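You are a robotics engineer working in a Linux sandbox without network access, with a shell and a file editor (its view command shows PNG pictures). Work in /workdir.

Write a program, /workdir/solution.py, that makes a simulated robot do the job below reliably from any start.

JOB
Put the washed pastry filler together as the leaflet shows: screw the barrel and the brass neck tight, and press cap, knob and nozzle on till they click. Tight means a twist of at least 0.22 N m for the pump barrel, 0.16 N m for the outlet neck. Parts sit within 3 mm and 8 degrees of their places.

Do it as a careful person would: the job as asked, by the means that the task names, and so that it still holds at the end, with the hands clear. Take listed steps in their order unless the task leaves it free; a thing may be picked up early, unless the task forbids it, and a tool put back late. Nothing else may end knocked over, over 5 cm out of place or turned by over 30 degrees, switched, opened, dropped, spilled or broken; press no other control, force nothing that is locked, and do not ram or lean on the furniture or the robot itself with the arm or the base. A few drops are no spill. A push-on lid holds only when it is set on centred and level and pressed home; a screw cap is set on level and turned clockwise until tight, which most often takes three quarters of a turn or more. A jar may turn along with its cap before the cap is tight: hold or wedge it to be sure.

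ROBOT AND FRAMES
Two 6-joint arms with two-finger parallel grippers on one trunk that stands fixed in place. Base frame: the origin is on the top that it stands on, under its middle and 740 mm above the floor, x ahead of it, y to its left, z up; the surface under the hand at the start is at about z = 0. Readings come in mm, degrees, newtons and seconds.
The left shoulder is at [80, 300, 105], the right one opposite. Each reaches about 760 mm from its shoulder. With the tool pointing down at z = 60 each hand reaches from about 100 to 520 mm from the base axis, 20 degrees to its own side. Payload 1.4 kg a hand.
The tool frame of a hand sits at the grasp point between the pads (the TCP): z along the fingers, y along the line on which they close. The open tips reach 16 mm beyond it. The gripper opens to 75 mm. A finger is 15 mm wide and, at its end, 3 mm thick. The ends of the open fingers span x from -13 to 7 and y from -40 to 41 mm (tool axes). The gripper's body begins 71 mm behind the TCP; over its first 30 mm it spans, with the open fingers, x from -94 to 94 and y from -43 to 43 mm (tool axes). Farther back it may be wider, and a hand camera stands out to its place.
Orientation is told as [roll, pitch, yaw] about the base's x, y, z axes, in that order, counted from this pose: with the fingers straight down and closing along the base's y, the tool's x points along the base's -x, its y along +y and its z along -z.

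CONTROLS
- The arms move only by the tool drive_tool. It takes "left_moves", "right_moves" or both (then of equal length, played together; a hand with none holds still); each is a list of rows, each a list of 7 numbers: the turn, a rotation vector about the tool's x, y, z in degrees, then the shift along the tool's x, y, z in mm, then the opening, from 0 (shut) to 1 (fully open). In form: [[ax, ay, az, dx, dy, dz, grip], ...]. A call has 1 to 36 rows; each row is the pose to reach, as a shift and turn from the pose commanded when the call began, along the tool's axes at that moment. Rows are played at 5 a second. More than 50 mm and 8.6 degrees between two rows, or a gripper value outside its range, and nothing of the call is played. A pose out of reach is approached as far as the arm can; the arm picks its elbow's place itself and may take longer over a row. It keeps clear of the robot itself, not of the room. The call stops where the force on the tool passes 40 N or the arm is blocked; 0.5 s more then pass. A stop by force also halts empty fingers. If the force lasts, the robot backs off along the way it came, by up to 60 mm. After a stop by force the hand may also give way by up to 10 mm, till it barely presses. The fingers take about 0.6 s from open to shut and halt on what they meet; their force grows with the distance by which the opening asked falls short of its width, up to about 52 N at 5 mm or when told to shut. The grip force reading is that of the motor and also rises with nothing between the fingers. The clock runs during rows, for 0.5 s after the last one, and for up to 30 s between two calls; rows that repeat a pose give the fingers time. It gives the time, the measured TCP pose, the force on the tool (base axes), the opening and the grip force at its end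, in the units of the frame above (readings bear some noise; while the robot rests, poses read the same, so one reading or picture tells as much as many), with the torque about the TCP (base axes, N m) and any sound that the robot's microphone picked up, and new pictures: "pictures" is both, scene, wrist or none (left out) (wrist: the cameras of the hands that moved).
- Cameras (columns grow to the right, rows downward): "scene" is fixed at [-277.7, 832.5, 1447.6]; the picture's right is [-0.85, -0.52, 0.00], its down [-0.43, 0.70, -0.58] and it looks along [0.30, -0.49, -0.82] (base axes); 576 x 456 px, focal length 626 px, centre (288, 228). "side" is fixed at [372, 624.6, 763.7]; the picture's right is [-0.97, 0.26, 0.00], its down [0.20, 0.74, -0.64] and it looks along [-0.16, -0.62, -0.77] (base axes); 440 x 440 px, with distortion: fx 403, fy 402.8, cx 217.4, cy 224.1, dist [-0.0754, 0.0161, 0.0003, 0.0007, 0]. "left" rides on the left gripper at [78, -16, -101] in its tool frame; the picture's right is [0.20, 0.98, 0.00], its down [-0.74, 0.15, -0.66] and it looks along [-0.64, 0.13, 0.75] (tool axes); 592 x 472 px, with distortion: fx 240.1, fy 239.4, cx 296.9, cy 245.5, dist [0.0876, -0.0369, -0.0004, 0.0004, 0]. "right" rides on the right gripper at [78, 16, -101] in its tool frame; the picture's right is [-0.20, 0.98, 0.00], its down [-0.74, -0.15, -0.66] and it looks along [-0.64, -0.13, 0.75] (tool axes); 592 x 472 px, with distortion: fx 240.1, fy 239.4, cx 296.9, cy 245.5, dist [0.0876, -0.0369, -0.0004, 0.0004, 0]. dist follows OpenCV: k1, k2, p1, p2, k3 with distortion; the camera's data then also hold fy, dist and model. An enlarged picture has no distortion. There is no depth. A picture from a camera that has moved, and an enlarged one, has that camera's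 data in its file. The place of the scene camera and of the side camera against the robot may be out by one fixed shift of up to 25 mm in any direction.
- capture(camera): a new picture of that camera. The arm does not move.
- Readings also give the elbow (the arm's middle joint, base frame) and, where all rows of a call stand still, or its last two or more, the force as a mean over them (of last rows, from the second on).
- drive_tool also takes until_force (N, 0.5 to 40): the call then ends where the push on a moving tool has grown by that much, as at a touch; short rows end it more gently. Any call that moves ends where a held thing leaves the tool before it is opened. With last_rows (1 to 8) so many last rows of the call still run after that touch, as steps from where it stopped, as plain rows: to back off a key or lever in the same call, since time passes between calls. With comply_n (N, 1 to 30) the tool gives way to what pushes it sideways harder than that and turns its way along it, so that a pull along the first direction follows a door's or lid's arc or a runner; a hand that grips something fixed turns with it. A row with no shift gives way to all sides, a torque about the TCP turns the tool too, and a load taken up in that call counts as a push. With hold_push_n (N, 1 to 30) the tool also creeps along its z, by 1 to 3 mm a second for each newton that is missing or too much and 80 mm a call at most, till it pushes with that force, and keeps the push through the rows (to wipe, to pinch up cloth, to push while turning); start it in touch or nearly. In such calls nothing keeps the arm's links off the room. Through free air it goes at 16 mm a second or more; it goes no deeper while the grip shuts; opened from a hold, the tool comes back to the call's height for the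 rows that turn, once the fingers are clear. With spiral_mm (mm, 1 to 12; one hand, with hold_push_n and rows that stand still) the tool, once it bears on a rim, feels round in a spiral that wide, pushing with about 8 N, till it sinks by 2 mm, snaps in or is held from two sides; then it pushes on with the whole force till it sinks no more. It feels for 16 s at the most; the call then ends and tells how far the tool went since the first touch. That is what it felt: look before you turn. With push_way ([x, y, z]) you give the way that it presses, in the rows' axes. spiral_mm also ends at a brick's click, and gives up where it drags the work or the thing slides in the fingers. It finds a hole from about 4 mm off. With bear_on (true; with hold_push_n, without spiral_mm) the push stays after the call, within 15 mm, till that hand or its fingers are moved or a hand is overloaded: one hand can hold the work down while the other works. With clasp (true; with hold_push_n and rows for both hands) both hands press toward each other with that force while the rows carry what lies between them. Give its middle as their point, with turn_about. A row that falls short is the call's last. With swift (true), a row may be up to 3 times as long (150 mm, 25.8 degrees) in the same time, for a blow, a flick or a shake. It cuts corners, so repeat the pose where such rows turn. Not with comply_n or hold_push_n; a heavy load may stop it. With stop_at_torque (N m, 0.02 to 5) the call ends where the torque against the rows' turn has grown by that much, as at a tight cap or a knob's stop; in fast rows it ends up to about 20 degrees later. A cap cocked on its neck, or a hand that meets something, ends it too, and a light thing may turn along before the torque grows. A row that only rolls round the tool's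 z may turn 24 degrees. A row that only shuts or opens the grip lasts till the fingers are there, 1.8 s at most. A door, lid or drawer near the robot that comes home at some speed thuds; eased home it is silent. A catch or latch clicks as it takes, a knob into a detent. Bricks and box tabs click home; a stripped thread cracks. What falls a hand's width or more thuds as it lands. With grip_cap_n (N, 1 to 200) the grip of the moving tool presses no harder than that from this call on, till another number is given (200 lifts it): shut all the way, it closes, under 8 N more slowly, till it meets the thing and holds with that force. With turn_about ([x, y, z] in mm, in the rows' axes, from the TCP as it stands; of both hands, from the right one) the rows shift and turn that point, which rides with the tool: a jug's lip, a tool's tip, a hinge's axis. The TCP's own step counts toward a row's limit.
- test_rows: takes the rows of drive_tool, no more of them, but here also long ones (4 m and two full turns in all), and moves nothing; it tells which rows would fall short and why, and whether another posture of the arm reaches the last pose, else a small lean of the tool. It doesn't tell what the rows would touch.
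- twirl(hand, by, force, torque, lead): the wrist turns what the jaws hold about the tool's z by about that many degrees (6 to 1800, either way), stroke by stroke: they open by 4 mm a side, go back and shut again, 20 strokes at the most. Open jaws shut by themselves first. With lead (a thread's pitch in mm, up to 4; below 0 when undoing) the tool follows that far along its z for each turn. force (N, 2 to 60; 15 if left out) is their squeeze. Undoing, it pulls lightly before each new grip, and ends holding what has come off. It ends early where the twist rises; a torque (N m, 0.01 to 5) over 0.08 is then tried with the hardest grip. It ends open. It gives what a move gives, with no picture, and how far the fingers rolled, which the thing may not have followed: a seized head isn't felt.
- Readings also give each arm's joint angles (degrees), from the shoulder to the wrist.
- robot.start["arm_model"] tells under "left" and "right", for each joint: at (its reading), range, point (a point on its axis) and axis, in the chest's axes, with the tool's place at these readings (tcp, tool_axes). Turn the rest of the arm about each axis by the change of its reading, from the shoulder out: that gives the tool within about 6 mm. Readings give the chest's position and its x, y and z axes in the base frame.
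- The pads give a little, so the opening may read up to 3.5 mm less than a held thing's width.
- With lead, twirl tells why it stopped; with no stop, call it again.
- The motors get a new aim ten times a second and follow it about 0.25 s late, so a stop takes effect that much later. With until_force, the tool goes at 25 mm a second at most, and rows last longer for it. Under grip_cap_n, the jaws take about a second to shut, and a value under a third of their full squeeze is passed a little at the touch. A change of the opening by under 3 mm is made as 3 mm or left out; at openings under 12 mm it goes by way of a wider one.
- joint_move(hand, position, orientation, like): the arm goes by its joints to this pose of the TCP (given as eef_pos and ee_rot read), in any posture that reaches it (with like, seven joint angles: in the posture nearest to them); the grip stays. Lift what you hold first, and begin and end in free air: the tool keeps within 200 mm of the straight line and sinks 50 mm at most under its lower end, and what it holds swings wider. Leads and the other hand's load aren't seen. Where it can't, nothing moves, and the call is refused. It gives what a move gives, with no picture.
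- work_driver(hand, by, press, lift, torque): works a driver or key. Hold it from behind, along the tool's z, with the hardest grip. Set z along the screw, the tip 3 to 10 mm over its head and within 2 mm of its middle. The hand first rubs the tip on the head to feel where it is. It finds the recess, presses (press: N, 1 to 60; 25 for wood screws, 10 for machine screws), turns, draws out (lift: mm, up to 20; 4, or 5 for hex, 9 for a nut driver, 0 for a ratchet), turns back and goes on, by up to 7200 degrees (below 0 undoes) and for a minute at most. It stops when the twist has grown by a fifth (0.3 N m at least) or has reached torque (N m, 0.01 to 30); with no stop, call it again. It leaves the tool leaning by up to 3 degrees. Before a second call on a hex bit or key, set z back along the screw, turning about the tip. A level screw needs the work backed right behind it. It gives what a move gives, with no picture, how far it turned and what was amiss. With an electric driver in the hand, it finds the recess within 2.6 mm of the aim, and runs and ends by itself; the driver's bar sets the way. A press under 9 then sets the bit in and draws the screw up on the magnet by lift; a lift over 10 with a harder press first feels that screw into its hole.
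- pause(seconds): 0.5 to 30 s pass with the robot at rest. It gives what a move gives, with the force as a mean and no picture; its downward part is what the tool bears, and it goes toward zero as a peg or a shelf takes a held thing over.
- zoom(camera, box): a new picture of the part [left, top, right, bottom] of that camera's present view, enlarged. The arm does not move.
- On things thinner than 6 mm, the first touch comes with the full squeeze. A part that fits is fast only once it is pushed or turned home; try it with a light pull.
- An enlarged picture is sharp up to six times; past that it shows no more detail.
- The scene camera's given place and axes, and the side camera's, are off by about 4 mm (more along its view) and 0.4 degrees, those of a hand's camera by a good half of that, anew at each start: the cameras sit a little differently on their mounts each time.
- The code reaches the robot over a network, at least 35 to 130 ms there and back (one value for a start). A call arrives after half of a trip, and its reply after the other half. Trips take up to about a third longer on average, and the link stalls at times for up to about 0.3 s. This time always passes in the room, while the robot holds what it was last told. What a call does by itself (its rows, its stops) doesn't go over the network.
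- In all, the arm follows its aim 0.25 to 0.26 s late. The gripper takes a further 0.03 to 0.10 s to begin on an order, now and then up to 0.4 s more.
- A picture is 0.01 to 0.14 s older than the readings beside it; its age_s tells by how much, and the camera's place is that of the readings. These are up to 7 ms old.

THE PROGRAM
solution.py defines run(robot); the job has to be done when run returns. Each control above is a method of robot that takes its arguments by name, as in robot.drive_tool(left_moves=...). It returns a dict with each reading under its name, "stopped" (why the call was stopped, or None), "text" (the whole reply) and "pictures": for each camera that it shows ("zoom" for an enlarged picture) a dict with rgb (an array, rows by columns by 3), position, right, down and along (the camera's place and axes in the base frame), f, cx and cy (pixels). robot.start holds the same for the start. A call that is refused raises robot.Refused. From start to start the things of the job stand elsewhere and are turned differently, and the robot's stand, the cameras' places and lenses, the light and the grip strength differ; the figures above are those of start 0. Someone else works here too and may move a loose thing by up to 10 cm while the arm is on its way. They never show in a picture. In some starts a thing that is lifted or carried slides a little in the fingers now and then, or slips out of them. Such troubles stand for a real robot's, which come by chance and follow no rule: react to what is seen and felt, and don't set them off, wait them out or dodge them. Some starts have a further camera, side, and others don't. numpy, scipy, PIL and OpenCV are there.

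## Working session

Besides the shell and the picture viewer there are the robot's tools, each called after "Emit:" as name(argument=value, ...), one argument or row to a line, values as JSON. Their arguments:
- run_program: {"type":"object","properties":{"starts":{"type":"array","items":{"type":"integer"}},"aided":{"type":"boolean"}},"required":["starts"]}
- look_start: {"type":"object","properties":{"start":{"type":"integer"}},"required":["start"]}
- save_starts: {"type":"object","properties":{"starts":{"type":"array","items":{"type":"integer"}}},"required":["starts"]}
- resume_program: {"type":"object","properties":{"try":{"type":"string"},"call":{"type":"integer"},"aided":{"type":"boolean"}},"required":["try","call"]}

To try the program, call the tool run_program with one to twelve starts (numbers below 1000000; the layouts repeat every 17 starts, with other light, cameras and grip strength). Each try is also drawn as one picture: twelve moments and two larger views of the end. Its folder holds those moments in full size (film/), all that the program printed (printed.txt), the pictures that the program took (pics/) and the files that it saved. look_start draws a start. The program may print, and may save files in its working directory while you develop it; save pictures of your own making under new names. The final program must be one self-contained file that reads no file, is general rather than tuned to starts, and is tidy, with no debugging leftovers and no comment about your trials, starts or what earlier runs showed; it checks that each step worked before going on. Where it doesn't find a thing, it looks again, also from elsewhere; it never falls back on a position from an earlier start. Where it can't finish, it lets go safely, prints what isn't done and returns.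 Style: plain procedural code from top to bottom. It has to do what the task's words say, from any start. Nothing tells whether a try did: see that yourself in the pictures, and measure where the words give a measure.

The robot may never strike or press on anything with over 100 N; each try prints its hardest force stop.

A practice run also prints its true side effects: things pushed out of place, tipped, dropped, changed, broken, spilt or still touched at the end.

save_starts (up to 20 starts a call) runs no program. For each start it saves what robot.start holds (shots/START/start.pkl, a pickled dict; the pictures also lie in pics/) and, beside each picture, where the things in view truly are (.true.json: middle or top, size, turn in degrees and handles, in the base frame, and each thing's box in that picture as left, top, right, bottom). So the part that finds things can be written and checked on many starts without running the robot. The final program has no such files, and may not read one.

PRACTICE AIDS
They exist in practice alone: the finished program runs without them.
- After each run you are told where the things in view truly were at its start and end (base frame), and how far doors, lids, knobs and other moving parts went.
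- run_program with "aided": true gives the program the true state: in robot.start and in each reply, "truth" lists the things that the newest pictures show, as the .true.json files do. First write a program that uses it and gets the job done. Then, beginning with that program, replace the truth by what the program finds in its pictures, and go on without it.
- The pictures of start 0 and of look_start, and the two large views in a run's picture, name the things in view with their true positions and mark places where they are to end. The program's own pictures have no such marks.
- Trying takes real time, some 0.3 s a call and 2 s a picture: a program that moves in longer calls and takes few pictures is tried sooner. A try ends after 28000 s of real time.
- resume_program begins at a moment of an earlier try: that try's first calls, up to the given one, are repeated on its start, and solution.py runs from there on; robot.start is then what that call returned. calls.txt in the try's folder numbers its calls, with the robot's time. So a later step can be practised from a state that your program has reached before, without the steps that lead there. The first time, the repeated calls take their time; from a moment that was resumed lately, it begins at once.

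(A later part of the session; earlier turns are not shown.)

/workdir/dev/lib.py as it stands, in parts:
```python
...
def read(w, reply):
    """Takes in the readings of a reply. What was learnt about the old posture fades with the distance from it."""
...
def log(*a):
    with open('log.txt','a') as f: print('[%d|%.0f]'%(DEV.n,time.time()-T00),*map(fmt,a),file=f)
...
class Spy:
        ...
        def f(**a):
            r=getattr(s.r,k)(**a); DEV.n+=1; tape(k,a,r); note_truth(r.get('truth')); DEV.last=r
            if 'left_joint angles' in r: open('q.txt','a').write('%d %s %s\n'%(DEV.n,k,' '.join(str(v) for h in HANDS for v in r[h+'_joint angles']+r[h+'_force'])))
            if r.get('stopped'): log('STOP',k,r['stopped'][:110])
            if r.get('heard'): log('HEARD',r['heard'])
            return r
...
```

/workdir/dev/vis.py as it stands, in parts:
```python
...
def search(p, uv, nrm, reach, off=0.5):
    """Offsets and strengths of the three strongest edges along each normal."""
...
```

Emit:
run_program(
  starts=[100,101,102,103,104,105,106,107,108,109,110,111],
  aided=true,
)

```text
start 100: the program ran to its end; ended at 1413 s after 808 calls; force stops 0; side effects: none; picture: runs/038_start100/film.png
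truly, at the start (base frame, mm): valve ball middle [253.0, 195.0, 27.0], turned -89.0 degrees; valve ball middle [252.0, 245.0, 27.0], turned -89.0 degrees; valve cage middle [309.0, 418.0, 23.0], turned -26.0 degrees; hopper middle [422.0, 198.0, 56.0], turned -98.0 degrees; hopper cover middle [324.0, 311.0, 27.0], turned -89.0 degrees; gasket middle [313.0, 206.0, 23.0], turned -89.0 degrees; piston middle [432.0, -313.0, 70.0], turned 162.0 degrees; drip collar middle [154.0, -360.0, 7.0], turned 13.0 degrees; pump barrel middle [441.0, -178.0, 31.0], turned -150.0 degrees; barrel cap middle [161.0, -255.0, 8.0], turned -100.0 degrees; plunger knob middle [352.0, -321.0, 25.0], turned 74.0 degrees; outlet neck middle [260.0, -211.0, 27.0], turned 92.0 degrees; nozzle middle [319.0, -133.0, 16.0], turned 87.0 degrees; hopper board middle [337.0, 267.0, 12.0], turned -89.0 degrees; pump board middle [340.0, -255.0, 11.0], turned -90.0 degrees; pastry filler base middle [345.0, 15.0, 25.0], turned -90.0 degrees
truly, at the end (base frame, mm): valve ball middle [345.0, -69.0, 27.0], turned 169.0 degrees; valve ball middle [345.0, 93.0, 27.0], turned -143.0 degrees; valve cage middle [346.0, 93.0, 44.0], turned -38.0 degrees; hopper middle [345.0, 93.0, 83.0], turned -119.0 degrees; hopper cover middle [346.0, 93.0, 135.0], turned -128.0 degrees; gasket middle [346.0, 4.0, 37.0], turned 19.0 degrees; piston middle [345.0, 3.0, 96.0], turned -147.0 degrees; drip collar middle [344.0, -69.0, 79.0], turned 17.0 degrees; pump barrel middle [345.0, 3.0, 76.0], turned -154.0 degrees; barrel cap middle [345.0, 3.0, 112.0], turned -134.0 degrees; plunger knob middle [345.0, 3.0, 154.0], turned 122.0 degrees; outlet neck middle [345.0, -69.0, 62.0], turned -50.0 degrees;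 nozzle middle [345.0, -70.0, 100.0], turned -144.0 degrees; hopper board middle [337.0, 267.0, 12.0], turned -89.0 degrees; pump board middle [340.0, -255.0, 11.0], turned -90.0 degrees
The pastry filler is assembled.

start 101: the program ran to its end; ended at 1290 s after 742 calls; force stops 0; side effects: none; picture: runs/038_start101/film.png
truly, at the start (base frame, mm): valve ball middle [264.0, 32.0, 27.0], turned -91.0 degrees; valve ball middle [265.0, 82.0, 27.0], turned -91.0 degrees; valve cage middle [192.0, 123.0, 23.0], turned -2.0 degrees; hopper middle [440.0, 105.0, 56.0], turned 177.0 degrees; hopper cover middle [339.0, 146.0, 27.0], turned -91.0 degrees; gasket middle [324.0, 41.0, 23.0], turned -91.0 degrees; piston middle [399.0, -467.0, 70.0], turned -47.0 degrees; drip collar middle [99.0, -581.0, 7.0], turned -38.0 degrees; pump barrel middle [362.0, -334.0, 20.0], turned 90.0 degrees; barrel cap middle [169.0, -480.0, 8.0], turned 136.0 degrees; plunger knob middle [300.0, -404.0, 25.0], turned -100.0 degrees; outlet neck middle [351.0, -551.0, 27.0], turned 129.0 degrees; nozzle middle [453.0, -453.0, 22.0], turned 70.0 degrees; pastry filler base middle [345.0, -185.0, 25.0], turned -90.0 degrees; pump board middle [352.0, -477.0, 11.0], turned -93.0 degrees; filler leaflet middle [602.0, -186.0, 133.0], turned -91.0 degrees
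truly, at the end (base frame, mm): valve cage middle [345.0, -108.0, 44.0], turned 34.0 degrees; hopper middle [345.0, -107.0, 83.0], turned 170.0 degrees; hopper cover middle [344.0, -107.0, 135.0], turned -126.0 degrees; piston middle [345.0, -197.0, 96.0], turned 5.0 degrees; drip collar middle [345.0, -269.0, 79.0], turned 23.0 degrees; pump barrel middle [345.0, -197.0, 76.0], turned 27.0 degrees; barrel cap middle [345.0, -197.0, 112.0], turned -178.0 degrees; plunger knob middle [345.0, -197.0, 154.0], turned -58.0 degrees; outlet neck middle [345.0, -269.0, 62.0], turned -134.0 degrees; nozzle middle [345.0, -269.0, 100.0], turned -138.0 degrees; pump board middle [352.0, -477.0, 11.0], turned -93.0 degrees
The pastry filler is assembled.

start 102: the program ran to its end; ended at 1421 s after 793 calls; force stops 0; side effects: none; picture: runs/038_start102/film.png
truly, at the start (base frame, mm): valve ball middle [255.0, 234.0, 27.0], turned -92.0 degrees; valve ball middle [257.0, 284.0, 27.0], turned -92.0 degrees; valve cage middle [185.0, 364.0, 23.0], turned -89.0 degrees; hopper middle [394.0, 216.0, 56.0], turned -1.0 degrees; hopper cover middle [406.0, 347.0, 27.0], turned -149.0 degrees; gasket middle [316.0, 242.0, 23.0], turned -92.0 degrees; piston middle [379.0, -319.0, 70.0], turned 170.0 degrees; drip collar middle [173.0, -266.0, 7.0], turned -135.0 degrees; pump barrel middle [479.0, -165.0, 20.0], turned 5.0 degrees; barrel cap middle [255.0, -250.0, 20.0], turned 90.0 degrees; plunger knob middle [358.0, -120.0, 17.0], turned 75.0 degrees; outlet neck middle [226.0, -130.0, 16.0], turned 156.0 degrees; nozzle middle [303.0, -182.0, 21.0], turned 136.0 degrees; hopper board middle [343.0, 301.0, 12.0], turned -92.0 degrees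; pump board middle [340.0, -255.0, 11.0], turned -90.0 degrees; pastry filler base middle [345.0, 15.0, 25.0], turned -90.0 degrees
truly, at the end (base frame, mm): valve ball middle [345.0, 93.0, 27.0], turned -124.0 degrees; valve ball middle [345.0, -69.0, 27.0], turned -104.0 degrees; valve cage middle [345.0, 92.0, 44.0], turned 143.0 degrees; hopper middle [345.0, 93.0, 83.0], turned -20.0 degrees; hopper cover middle [345.0, 93.0, 135.0], turned 169.0 degrees; gasket middle [345.0, 4.0, 37.0], turned -132.0 degrees; piston middle [346.0, 3.0, 97.0], turned -146.0 degrees; drip collar middle [345.0, -69.0, 79.0], turned -177.0 degrees; pump barrel middle [345.0, 3.0, 76.0], turned -79.0 degrees; barrel cap middle [345.0, 3.0, 112.0], turned -22.0 degrees; plunger knob middle [346.0, 3.0, 154.0], turned 78.0 degrees; outlet neck middle [345.0, -69.0, 62.0], turned -139.0 degrees; nozzle middle [345.0, -69.0, 100.0], turned 174.0 degrees; hopper board middle [343.0, 301.0, 12.0], turned -92.0 degrees; pump board middle [340.0, -255.0, 11.0], turned -90.0 degrees
The pastry filler is assembled.

start 103: the program ran to its end; ended at 1326 s after 738 calls; force stops 0; side effects: none; picture: runs/038_start103/film.png
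truly, at the start (base frame, mm): valve ball middle [268.0, 396.0, 27.0], turned -83.0 degrees; valve ball middle [262.0, 446.0, 27.0], turned -83.0 degrees; valve cage middle [314.0, 524.0, 35.0], turned -98.0 degrees; hopper middle [417.0, 450.0, 56.0], turned -83.0 degrees; hopper cover middle [419.0, 563.0, 27.0], turned 132.0 degrees; gasket middle [326.0, 413.0, 23.0], turned -83.0 degrees; piston middle [387.0, -120.0, 70.0], turned -32.0 degrees; drip collar middle [224.0, -101.0, 19.0], turned -13.0 degrees; pump barrel middle [379.0, 74.0, 20.0], turned 90.0 degrees; barrel cap middle [187.0, -180.0, 8.0], turned 83.0 degrees; plunger knob middle [224.0, -25.0, 25.0], turned -18.0 degrees; outlet neck middle [326.0, 47.0, 27.0], turned -4.0 degrees; nozzle middle [375.0, -67.0, 21.0], turned -21.0 degrees; hopper board middle [344.0, 476.0, 12.0], turned -83.0 degrees; pump board middle [340.0, -55.0, 11.0], turned -90.0 degrees; pastry filler base middle [345.0, 215.0, 25.0], turned -90.0 degrees
truly, at the end (base frame, mm): valve ball middle [345.0, 293.0, 27.0], turned -105.0 degrees; valve ball middle [344.0, 131.0, 27.0], turned -98.0 degrees; valve cage middle [345.0, 293.0, 44.0], turned 179.0 degrees; hopper middle [344.0, 293.0, 83.0], turned -111.0 degrees; hopper cover middle [343.0, 293.0, 135.0], turned 96.0 degrees; gasket middle [343.0, 204.0, 36.0], turned 145.0 degrees; piston middle [344.0, 203.0, 96.0], turned 4.0 degrees; drip collar middle [344.0, 131.0, 79.0], turned -5.0 degrees; pump barrel middle [345.0, 203.0, 76.0], turned 84.0 degrees; barrel cap middle [345.0, 203.0, 112.0], turned 149.0 degrees; plunger knob middle [344.0, 203.0, 154.0], turned 17.0 degrees; outlet neck middle [344.0, 131.0, 62.0], turned -118.0 degrees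; nozzle middle [344.0, 131.0, 100.0], turned 151.0 degrees; hopper board middle [344.0, 476.0, 12.0], turned -83.0 degrees; pastry filler base middle [345.0, 215.0, 25.0], turned -90.0 degrees
The pastry filler is assembled.

start 104: the program ran to its end; ended at 1516 s after 827 calls; force stops 0; side effects: none; picture: runs/038_start104/film.png
truly, at the start (base frame, mm): valve ball middle [263.0, 108.0, 27.0], turned -91.0 degrees; valve ball middle [264.0, 158.0, 27.0], turned -91.0 degrees; valve cage middle [151.0, 272.0, 10.0], turned 98.0 degrees; hopper middle [444.0, 200.0, 56.0], turned 71.0 degrees; hopper cover middle [338.0, 222.0, 27.0], turned -91.0 degrees; gasket middle [323.0, 117.0, 23.0], turned -91.0 degrees; piston middle [401.0, -179.0, 19.0], turned 179.0 degrees; drip collar middle [132.0, -458.0, 7.0], turned 159.0 degrees; pump barrel middle [456.0, -307.0, 32.0], turned 148.0 degrees; barrel cap middle [187.0, -353.0, 8.0], turned -173.0 degrees; plunger knob middle [370.0, -315.0, 25.0], turned -156.0 degrees; outlet neck middle [236.0, -214.0, 15.0], turned 94.0 degrees; nozzle middle [446.0, -407.0, 21.0], turned -48.0 degrees; pump board middle [340.0, -355.0, 11.0], turned -90.0 degrees; hopper board middle [349.0, 177.0, 12.0], turned -91.0 degrees; pastry filler base middle [345.0, -85.0, 25.0], turned -90.0 degrees
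truly, at the end (base frame, mm): valve ball middle [345.0, -7.0, 27.0], turned -159.0 degrees; valve ball middle [345.0, -169.0, 27.0], turned -124.0 degrees; hopper middle [345.0, -7.0, 83.0], turned 33.0 degrees; hopper cover middle [345.0, -7.0, 135.0], turned -120.0 degrees; gasket middle [346.0, -97.0, 36.0], turned 104.0 degrees; piston middle [345.0, -97.0, 96.0], turned -145.0 degrees; drip collar middle [345.0, -169.0, 79.0], turned 108.0 degrees; pump barrel middle [345.0, -97.0, 76.0], turned -138.0 degrees; barrel cap middle [345.0, -97.0, 112.0], turned -15.0 degrees; plunger knob middle [345.0, -97.0, 154.0], turned -119.0 degrees; outlet neck middle [345.0, -169.0, 62.0], turned 22.0 degrees; nozzle middle [345.0, -169.0, 100.0], turned -74.0 degrees; pump board middle [340.0, -355.0, 11.0], turned -90.0 degrees
The pastry filler is assembled.

start 105: the program ran to its end; ended at 1237 s after 691 calls; force stops 0; side effects: none; picture: runs/038_start105/film.png
truly, at the start (base frame, mm): valve ball middle [265.0, 204.0, 27.0], turned -91.0 degrees; valve ball middle [266.0, 254.0, 27.0], turned -91.0 degrees; valve cage middle [313.0, 277.0, 35.0], turned 78.0 degrees; hopper middle [412.0, 204.0, 56.0], turned -117.0 degrees; hopper cover middle [411.0, 354.0, 27.0], turned 151.0 degrees; gasket middle [325.0, 213.0, 23.0], turned -91.0 degrees; piston middle [457.0, -182.0, 70.0], turned 178.0 degrees; drip collar middle [250.0, -373.0, 15.0], turned -76.0 degrees; pump barrel middle [387.0, -151.0, 32.0], turned 109.0 degrees; barrel cap middle [213.0, -281.0, 17.0], turned 16.0 degrees; plunger knob middle [411.0, -329.0, 25.0], turned -33.0 degrees; outlet neck middle [213.0, -123.0, 16.0], turned -20.0 degrees; nozzle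 middle [440.0, -235.0, 23.0], turned -104.0 degrees; hopper board middle [351.0, 273.0, 12.0], turned -91.0 degrees; pump board middle [340.0, -255.0, 11.0], turned -90.0 degrees; pastry filler base middle [345.0, 15.0, 25.0], turned -90.0 degrees
truly, at the end (base frame, mm): valve ball middle [345.0, 93.0, 27.0], turned -108.0 degrees; valve ball middle [345.0, -69.0, 27.0], turned -62.0 degrees; valve cage middle [345.0, 93.0, 44.0], turned -32.0 degrees; hopper middle [345.0, 93.0, 83.0], turned -147.0 degrees; hopper cover middle [345.0, 93.0, 135.0], turned 102.0 degrees; gasket middle [344.0, 2.0, 37.0], turned -124.0 degrees; piston middle [345.0, 3.0, 96.0], turned -155.0 degrees; drip collar middle [345.0, -69.0, 79.0], turned 105.0 degrees; pump barrel middle [345.0, 3.0, 76.0], turned 174.0 degrees; barrel cap middle [345.0, 3.0, 112.0], turned -56.0 degrees; plunger knob middle [345.0, 3.0, 154.0], turned 57.0 degrees; outlet neck middle [345.0, -69.0, 62.0], turned -138.0 degrees; nozzle middle [345.0, -69.0, 100.0], turned -111.0 degrees; hopper board middle [351.0, 273.0, 12.0], turned -91.0 degrees; pump board middle [340.0, -255.0, 11.0], turned -90.0 degrees
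The barrel slipped out of the fingers; looking for it.
The pastry filler is assembled.

start 106: the program ran to its end; ended at 1370 s after 765 calls; force stops 0; side effects: none; picture: runs/038_start106/film.png
truly, at the start (base frame, mm): valve ball middle [253.0, 219.0, 27.0], turned -88.0 degrees; valve ball middle [251.0, 269.0, 27.0], turned -88.0 degrees; valve cage middle [168.0, 253.0, 10.0], turned 91.0 degrees; hopper middle [407.0, 259.0, 56.0], turned -88.0 degrees; hopper cover middle [322.0, 336.0, 27.0], turned -88.0 degrees; gasket middle [312.0, 231.0, 23.0], turned -88.0 degrees; piston middle [323.0, -322.0, 70.0], turned -96.0 degrees; drip collar middle [254.0, -373.0, 15.0], turned 99.0 degrees; pump barrel middle [407.0, -245.0, 31.0], turned 66.0 degrees; barrel cap middle [255.0, -250.0, 20.0], turned 90.0 degrees; plunger knob middle [370.0, -335.0, 25.0], turned 91.0 degrees; outlet neck middle [448.0, -103.0, 15.0], turned 97.0 degrees; nozzle middle [286.0, -126.0, 9.0], turned 81.0 degrees; hopper board middle [335.0, 292.0, 12.0], turned -88.0 degrees; pump board middle [340.0, -255.0, 11.0], turned -90.0 degrees; pastry filler base middle [345.0, 15.0, 25.0], turned -90.0 degrees
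truly, at the end (base frame, mm): valve ball middle [345.0, -69.0, 27.0], turned 68.0 degrees; valve ball middle [345.0, 93.0, 27.0], turned -144.0 degrees; valve cage middle [345.0, 93.0, 44.0], turned 164.0 degrees; hopper middle [345.0, 93.0, 83.0], turned -122.0 degrees; hopper cover middle [344.0, 93.0, 135.0], turned -128.0 degrees; gasket middle [344.0, 3.0, 36.0], turned -72.0 degrees; piston middle [345.0, 2.0, 96.0], turned -42.0 degrees; drip collar middle [345.0, -68.0, 79.0], turned -88.0 degrees; pump barrel middle [345.0, 3.0, 76.0], turned 163.0 degrees; barrel cap middle [345.0, 3.0, 112.0], turned -169.0 degrees; plunger knob middle [345.0, 2.0, 154.0], turned 148.0 degrees; outlet neck middle [345.0, -69.0, 62.0], turned -5.0 degrees; nozzle middle [345.0, -69.0, 100.0], turned 25.0 degrees; hopper board middle [335.0, 292.0, 12.0], turned -88.0 degrees; pump board middle [340.0, -255.0, 11.0], turned -90.0 degrees
The pastry filler is assembled.

start 107: the program ran to its end; ended at 1317 s after 743 calls; force stops 0; side effects: none; picture: runs/038_start107/film.png
truly, at the start (base frame, mm): valve ball middle [274.0, 389.0, 27.0], turned -80.0 degrees; valve ball middle [265.0, 438.0, 27.0], turned -80.0 degrees; valve cage middle [177.0, 496.0, 23.0], turned 87.0 degrees; hopper middle [427.0, 407.0, 56.0], turned -167.0 degrees; hopper cover middle [383.0, 554.0, 27.0], turned 165.0 degrees; gasket middle [332.0, 409.0, 23.0], turned -80.0 degrees; piston middle [444.0, -67.0, 70.0], turned -133.0 degrees; drip collar middle [135.0, -84.0, 7.0], turned -1.0 degrees; pump barrel middle [410.0, -5.0, 50.0], turned 90.0 degrees; barrel cap middle [181.0, -166.0, 8.0], turned -179.0 degrees; plunger knob middle [403.0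, -132.0, 25.0], turned 66.0 degrees; outlet neck middle [441.0, 71.0, 16.0], turned -155.0 degrees; nozzle middle [333.0, -94.0, 22.0], turned -51.0 degrees; pastry filler base middle [345.0, 215.0, 25.0], turned -90.0 degrees; filler leaflet middle [600.0, 207.0, 133.0], turned -90.0 degrees; hopper board middle [345.0, 473.0, 12.0], turned -80.0 degrees
truly, at the end (base frame, mm): valve ball middle [345.0, 293.0, 27.0], turned -93.0 degrees; valve ball middle [344.0, 131.0, 27.0], turned -123.0 degrees; valve cage middle [344.0, 293.0, 44.0], turned 2.0 degrees; hopper middle [344.0, 293.0, 83.0], turned 165.0 degrees; hopper cover middle [344.0, 293.0, 135.0], turned 127.0 degrees; gasket middle [343.0, 203.0, 36.0], turned 165.0 degrees; piston middle [345.0, 203.0, 96.0], turned -105.0 degrees; drip collar middle [344.0, 131.0, 79.0], turned 7.0 degrees; pump barrel middle [345.0, 203.0, 76.0], turned 107.0 degrees; barrel cap middle [345.0, 203.0, 112.0], turned -115.0 degrees; plunger knob middle [345.0, 203.0, 154.0], turned 93.0 degrees; outlet neck middle [344.0, 131.0, 62.0], turned -179.0 degrees; nozzle middle [344.0, 131.0, 100.0], turned -34.0 degrees; hopper board middle [345.0, 473.0, 12.0], turned -80.0 degrees; pastry filler base middle [345.0, 215.0, 25.0], turned -90.0 degrees
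The cage slipped out of the fingers; looking for it.
The gasket slipped out of the fingers; looking for it.
The pastry filler is assembled.

start 108: the program ran to its end; ended at 1158 s after 700 calls; force stops 0; side effects: none; picture: runs/038_start108/film.png
truly, at the start (base frame, mm): valve ball middle [247.0, 125.0, 27.0], turned -95.0 degrees; valve ball middle [251.0, 174.0, 27.0], turned -95.0 degrees; valve cage middle [223.0, 286.0, 35.0], turned 155.0 degrees; hopper middle [446.0, 189.0, 56.0], turned 82.0 degrees; hopper cover middle [329.0, 233.0, 27.0], turned -95.0 degrees; gasket middle [308.0, 130.0, 23.0], turned -95.0 degrees; piston middle [332.0, -422.0, 70.0], turned 150.0 degrees; drip collar middle [200.0, -446.0, 13.0], turned -41.0 degrees; pump barrel middle [410.0, -305.0, 50.0], turned 90.0 degrees; barrel cap middle [181.0, -359.0, 8.0], turned 159.0 degrees; plunger knob middle [159.0, -259.0, 13.0], turned -168.0 degrees; outlet neck middle [453.0, -383.0, 27.0], turned 152.0 degrees; nozzle middle [275.0, -288.0, 21.0], turned 172.0 degrees; hopper board middle [338.0, 187.0, 12.0], turned -95.0 degrees; pump board middle [340.0, -355.0, 11.0], turned -90.0 degrees; pastry filler base middle [345.0, -85.0, 25.0], turned -90.0 degrees
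truly, at the end (base frame, mm): valve ball middle [345.0, -7.0, 27.0], turned -139.0 degrees; valve ball middle [345.0, -169.0, 27.0], turned 65.0 degrees; valve cage middle [345.0, -7.0, 44.0], turned 23.0 degrees; hopper middle [344.0, -7.0, 83.0], turned 52.0 degrees; hopper cover middle [344.0, -6.0, 135.0], turned -124.0 degrees; gasket middle [346.0, -97.0, 36.0], turned 84.0 degrees; piston middle [345.0, -97.0, 96.0], turned -151.0 degrees; drip collar middle [344.0, -169.0, 79.0], turned -140.0 degrees; pump barrel middle [345.0, -97.0, 76.0], turned 157.0 degrees; barrel cap middle [345.0, -97.0, 112.0], turned 88.0 degrees; plunger knob middle [345.0, -97.0, 154.0], turned -130.0 degrees; outlet neck middle [345.0, -169.0, 62.0], turned -67.0 degrees; nozzle middle [345.0, -169.0, 100.0], turned -73.0 degrees; pump board middle [340.0, -355.0, 11.0], turned -90.0 degrees; hopper board middle [338.0, 187.0, 12.0], turned -95.0 degrees
The knob slipped out of the fingers; looking for it.
The pastry filler is assembled.

start 109: the program ran to its end; ended at 1248 s after 732 calls; force stops 0; side effects: none; picture: runs/038_start109/film.png
truly, at the start (base frame, mm): valve ball middle [247.0, 277.0, 27.0], turned -102.0 degrees; valve ball middle [257.0, 326.0, 27.0], turned -102.0 degrees; valve cage middle [236.0, 390.0, 35.0], turned 177.0 degrees; hopper middle [425.0, 250.0, 56.0], turned -167.0 degrees; hopper cover middle [342.0, 374.0, 27.0], turned -102.0 degrees; gasket middle [307.0, 274.0, 23.0], turned -102.0 degrees; piston middle [349.0, -261.0, 70.0], turned -40.0 degrees; drip collar middle [186.0, -321.0, 7.0], turned 26.0 degrees; pump barrel middle [457.0, -252.0, 32.0], turned 60.0 degrees; barrel cap middle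 [163.0, -227.0, 8.0], turned -103.0 degrees; plunger knob middle [239.0, -117.0, 25.0], turned -79.0 degrees; outlet neck middle [385.0, -182.0, 28.0], turned 88.0 degrees; nozzle middle [403.0, -112.0, 22.0], turned 165.0 degrees; hopper board middle [344.0, 327.0, 12.0], turned -102.0 degrees; pump board middle [350.0, -201.0, 11.0], turned -91.0 degrees; pastry filler base middle [345.0, 65.0, 25.0], turned -90.0 degrees
truly, at the end (base frame, mm): valve ball middle [345.0, -19.0, 27.0], turned -144.0 degrees; valve ball middle [345.0, 143.0, 27.0], turned -137.0 degrees; valve cage middle [345.0, 142.0, 44.0], turned 151.0 degrees; hopper middle [345.0, 143.0, 83.0], turned 172.0 degrees; hopper cover middle [344.0, 143.0, 135.0], turned -145.0 degrees; gasket middle [345.0, 54.0, 37.0], turned -137.0 degrees; piston middle [345.0, 53.0, 96.0], turned -2.0 degrees; drip collar middle [346.0, -19.0, 79.0], turned -59.0 degrees; pump barrel middle [345.0, 53.0, 76.0], turned -178.0 degrees; barrel cap middle [345.0, 53.0, 112.0], turned 99.0 degrees; plunger knob middle [345.0, 53.0, 154.0], turned -53.0 degrees; outlet neck middle [345.0, -19.0, 62.0], turned -68.0 degrees; nozzle middle [345.0, -19.0, 100.0], turned 162.0 degrees; hopper board middle [344.0, 327.0, 12.0], turned -102.0 degrees; pump board middle [350.0, -202.0, 11.0], turned -92.0 degrees
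The neck slipped out of the fingers; looking for it.
The pastry filler is assembled.

start 110: the program ran to its end; ended at 1404 s after 812 calls; force stops 0; side effects: none; picture: runs/038_start110/film.png
truly, at the start (base frame, mm): valve ball middle [243.0, 219.0, 27.0], turned -98.0 degrees; valve ball middle [250.0, 269.0, 27.0], turned -98.0 degrees; valve cage middle [159.0, 245.0, 23.0], turned 59.0 degrees; hopper middle [437.0, 306.0, 56.0], turned -114.0 degrees; hopper cover middle [331.0, 323.0, 27.0], turned -98.0 degrees; gasket middle [304.0, 221.0, 23.0], turned -98.0 degrees; piston middle [381.0, -308.0, 70.0], turned -46.0 degrees; drip collar middle [220.0, -363.0, 15.0], turned 140.0 degrees; pump barrel middle [435.0, -158.0, 31.0], turned -135.0 degrees; barrel cap middle [255.0, -250.0, 20.0], turned 90.0 degrees; plunger knob middle [160.0, -187.0, 13.0], turned 14.0 degrees; outlet neck middle [302.0, -182.0, 28.0], turned 8.0 degrees; nozzle middle [343.0, -140.0, 10.0], turned -23.0 degrees; hopper board middle [337.0, 277.0, 12.0], turned -98.0 degrees; pump board middle [340.0, -255.0, 11.0], turned -90.0 degrees; pastry filler base middle [345.0, 15.0, 25.0], turned -90.0 degrees
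truly, at the end (base frame, mm): valve ball middle [345.0, 93.0, 27.0], turned -124.0 degrees; valve ball middle [345.0, -69.0, 27.0], turned -170.0 degrees; valve cage middle [345.0, 94.0, 44.0], turned 147.0 degrees; hopper middle [345.0, 93.0, 83.0], turned -148.0 degrees; hopper cover middle [344.0, 93.0, 135.0], turned -132.0 degrees; gasket middle [345.0, 2.0, 36.0], turned -122.0 degrees; piston middle [345.0, 3.0, 96.0], turned 5.0 degrees; drip collar middle [344.0, -69.0, 79.0], turned 12.0 degrees; pump barrel middle [345.0, 3.0, 76.0], turned 141.0 degrees; barrel cap middle [345.0, 3.0, 112.0], turned 152.0 degrees; plunger knob middle [345.0, 3.0, 154.0], turned -111.0 degrees; outlet neck middle [345.0, -69.0, 62.0], turned -87.0 degrees; nozzle middle [345.0, -69.0, 100.0], turned -140.0 degrees; pump board middle [340.0, -256.0, 11.0], turned -90.0 degrees; hopper board middle [337.0, 277.0, 12.0], turned -98.0 degrees
The pastry filler is assembled.

start 111: the program ran to its end; ended at 1568 s after 872 calls; force stops 0; side effects: none; picture: runs/038_start111/film.png
truly, at the start (base frame, mm): valve ball middle [255.0, 160.0, 27.0], turned -90.0 degrees; valve ball middle [255.0, 210.0, 27.0], turned -90.0 degrees; valve cage middle [194.0, 250.0, 23.0], turned 111.0 degrees; hopper middle [410.0, 195.0, 56.0], turned -90.0 degrees; hopper cover middle [437.0, 306.0, 27.0], turned -111.0 degrees; gasket middle [315.0, 170.0, 23.0], turned -90.0 degrees; piston middle [478.0, -110.0, 10.0], turned 172.0 degrees; drip collar middle [262.0, -413.0, 18.0], turned -180.0 degrees; pump barrel middle [450.0, -317.0, 32.0], turned 165.0 degrees; barrel cap middle [236.0, -343.0, 20.0], turned 0.0 degrees; plunger knob middle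 [359.0, -383.0, 25.0], turned 136.0 degrees; outlet neck middle [423.0, -383.0, 27.0], turned -73.0 degrees; nozzle middle [256.0, -216.0, 21.0], turned 74.0 degrees; pump board middle [340.0, -305.0, 11.0], turned -90.0 degrees; hopper board middle [340.0, 230.0, 12.0], turned -90.0 degrees; pastry filler base middle [345.0, -35.0, 25.0], turned -90.0 degrees
truly, at the end (base frame, mm): valve ball middle [345.0, -119.0, 27.0], turned -55.0 degrees; valve ball middle [345.0, 43.0, 27.0], turned -121.0 degrees; valve cage middle [344.0, 43.0, 44.0], turned 147.0 degrees; hopper middle [344.0, 43.0, 83.0], turned -116.0 degrees; hopper cover middle [344.0, 43.0, 135.0], turned -151.0 degrees; gasket middle [345.0, -47.0, 36.0], turned -63.0 degrees; piston middle [344.0, -47.0, 96.0], turned 9.0 degrees; drip collar middle [344.0, -119.0, 79.0], turned -11.0 degrees; pump barrel middle [345.0, -47.0, 76.0], turned -149.0 degrees; barrel cap middle [345.0, -47.0, 112.0], turned 113.0 degrees; plunger knob middle [344.0, -47.0, 154.0], turned -176.0 degrees; outlet neck middle [345.0, -119.0, 62.0], turned -104.0 degrees; nozzle middle [345.0, -119.0, 100.0], turned -108.0 degrees; pump board middle [340.0, -305.0, 11.0], turned -90.0 degrees; hopper board middle [340.0, 230.0, 12.0], turned -90.0 degrees
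The pastry filler is assembled.
```

```bash
cd /workdir; cat > dev/audit.py <<'E'
"""audit.py PREFIX: twists at 'tight', sounds, last true tilts of a batch"""
import sys,glob,re,pickle,collections
for d in sorted(glob.glob('/workdir/runs/%s*'%sys.argv[1])):
    L=open(d+'/log.txt').read().splitlines()
    tw=[re.findall(r'\[([^\]]*)\]',l)[2].split()[2] for l in L if re.search(r'turn \w+ True',l)]
    heard=collections.Counter(l.split('HEARD')[1].strip()[:30] for l in L if 'HEARD' in l)
    TR=pickle.load(open(sorted(glob.glob(d+'/st/*.pkl'),key=lambda f:int(f.split('/')[-1][:-4]))[-1],'rb'))[-1]
    odd={k:v['tilt'] for k,v in TR.items() if v['tilt']>2 and 'ball' not in k}
    ev=collections.Counter(w for l in L for w in ('SLIPPED','LOOSE','WEDGED','EXCEPTION','no route','search','base again','SLID','set down','STOP drive_tool stopped in row') if w in l and 'torque grew' not in l)
    print(d.split('/')[-1],tw,dict(heard),odd,dict(ev))
E
python3 dev/audit.py 038; du -sh runs/038_start100/tape.pkl
```

```text
038_start100 ['0.71', '0.64'] {'snap': 3} {} {'search': 1, 'set down': 3}
038_start101 ['0.75', '0.83'] {'snap': 3} {} {'set down': 2}
038_start102 ['0.61', '1.0'] {'snap': 3} {} {'SLID': 3, 'set down': 3}
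038_start103 ['0.80', '1.1'] {'snap': 3} {} {'set down': 2}
038_start104 ['0.83', '1.0'] {'snap': 3} {} {'set down': 6}
038_start105 ['0.65', '0.75'] {'snap': 3} {} {'set down': 1, 'STOP drive_tool stopped in row': 2, 'SLIPPED': 1}
038_start106 ['0.79', '1.0'] {'snap': 3} {} {'set down': 2, 'SLID': 1}
038_start107 ['0.85', '0.66'] {'thud': 1, 'snap': 3} {} {'STOP drive_tool stopped in row': 4, 'SLIPPED': 2, 'set down': 2}
038_start108 ['0.88', '1.1'] {'snap': 3} {} {'set down': 1, 'STOP drive_tool stopped in row': 1, 'SLIPPED': 1, 'search': 1}
038_start109 ['0.81', '1.2'] {'snap': 3} {} {'set down': 1, 'STOP drive_tool stopped in row': 1, 'SLIPPED': 1, 'search': 1}
038_start110 ['0.63', '0.65'] {'snap': 3} {} {'SLID': 1, 'set down': 4}
038_start111 ['0.71', '1.0'] {'snap': 3} {} {'search': 5, 'SLID': 1, 'set down': 2}
72M	runs/038_start100/tape.pkl
```

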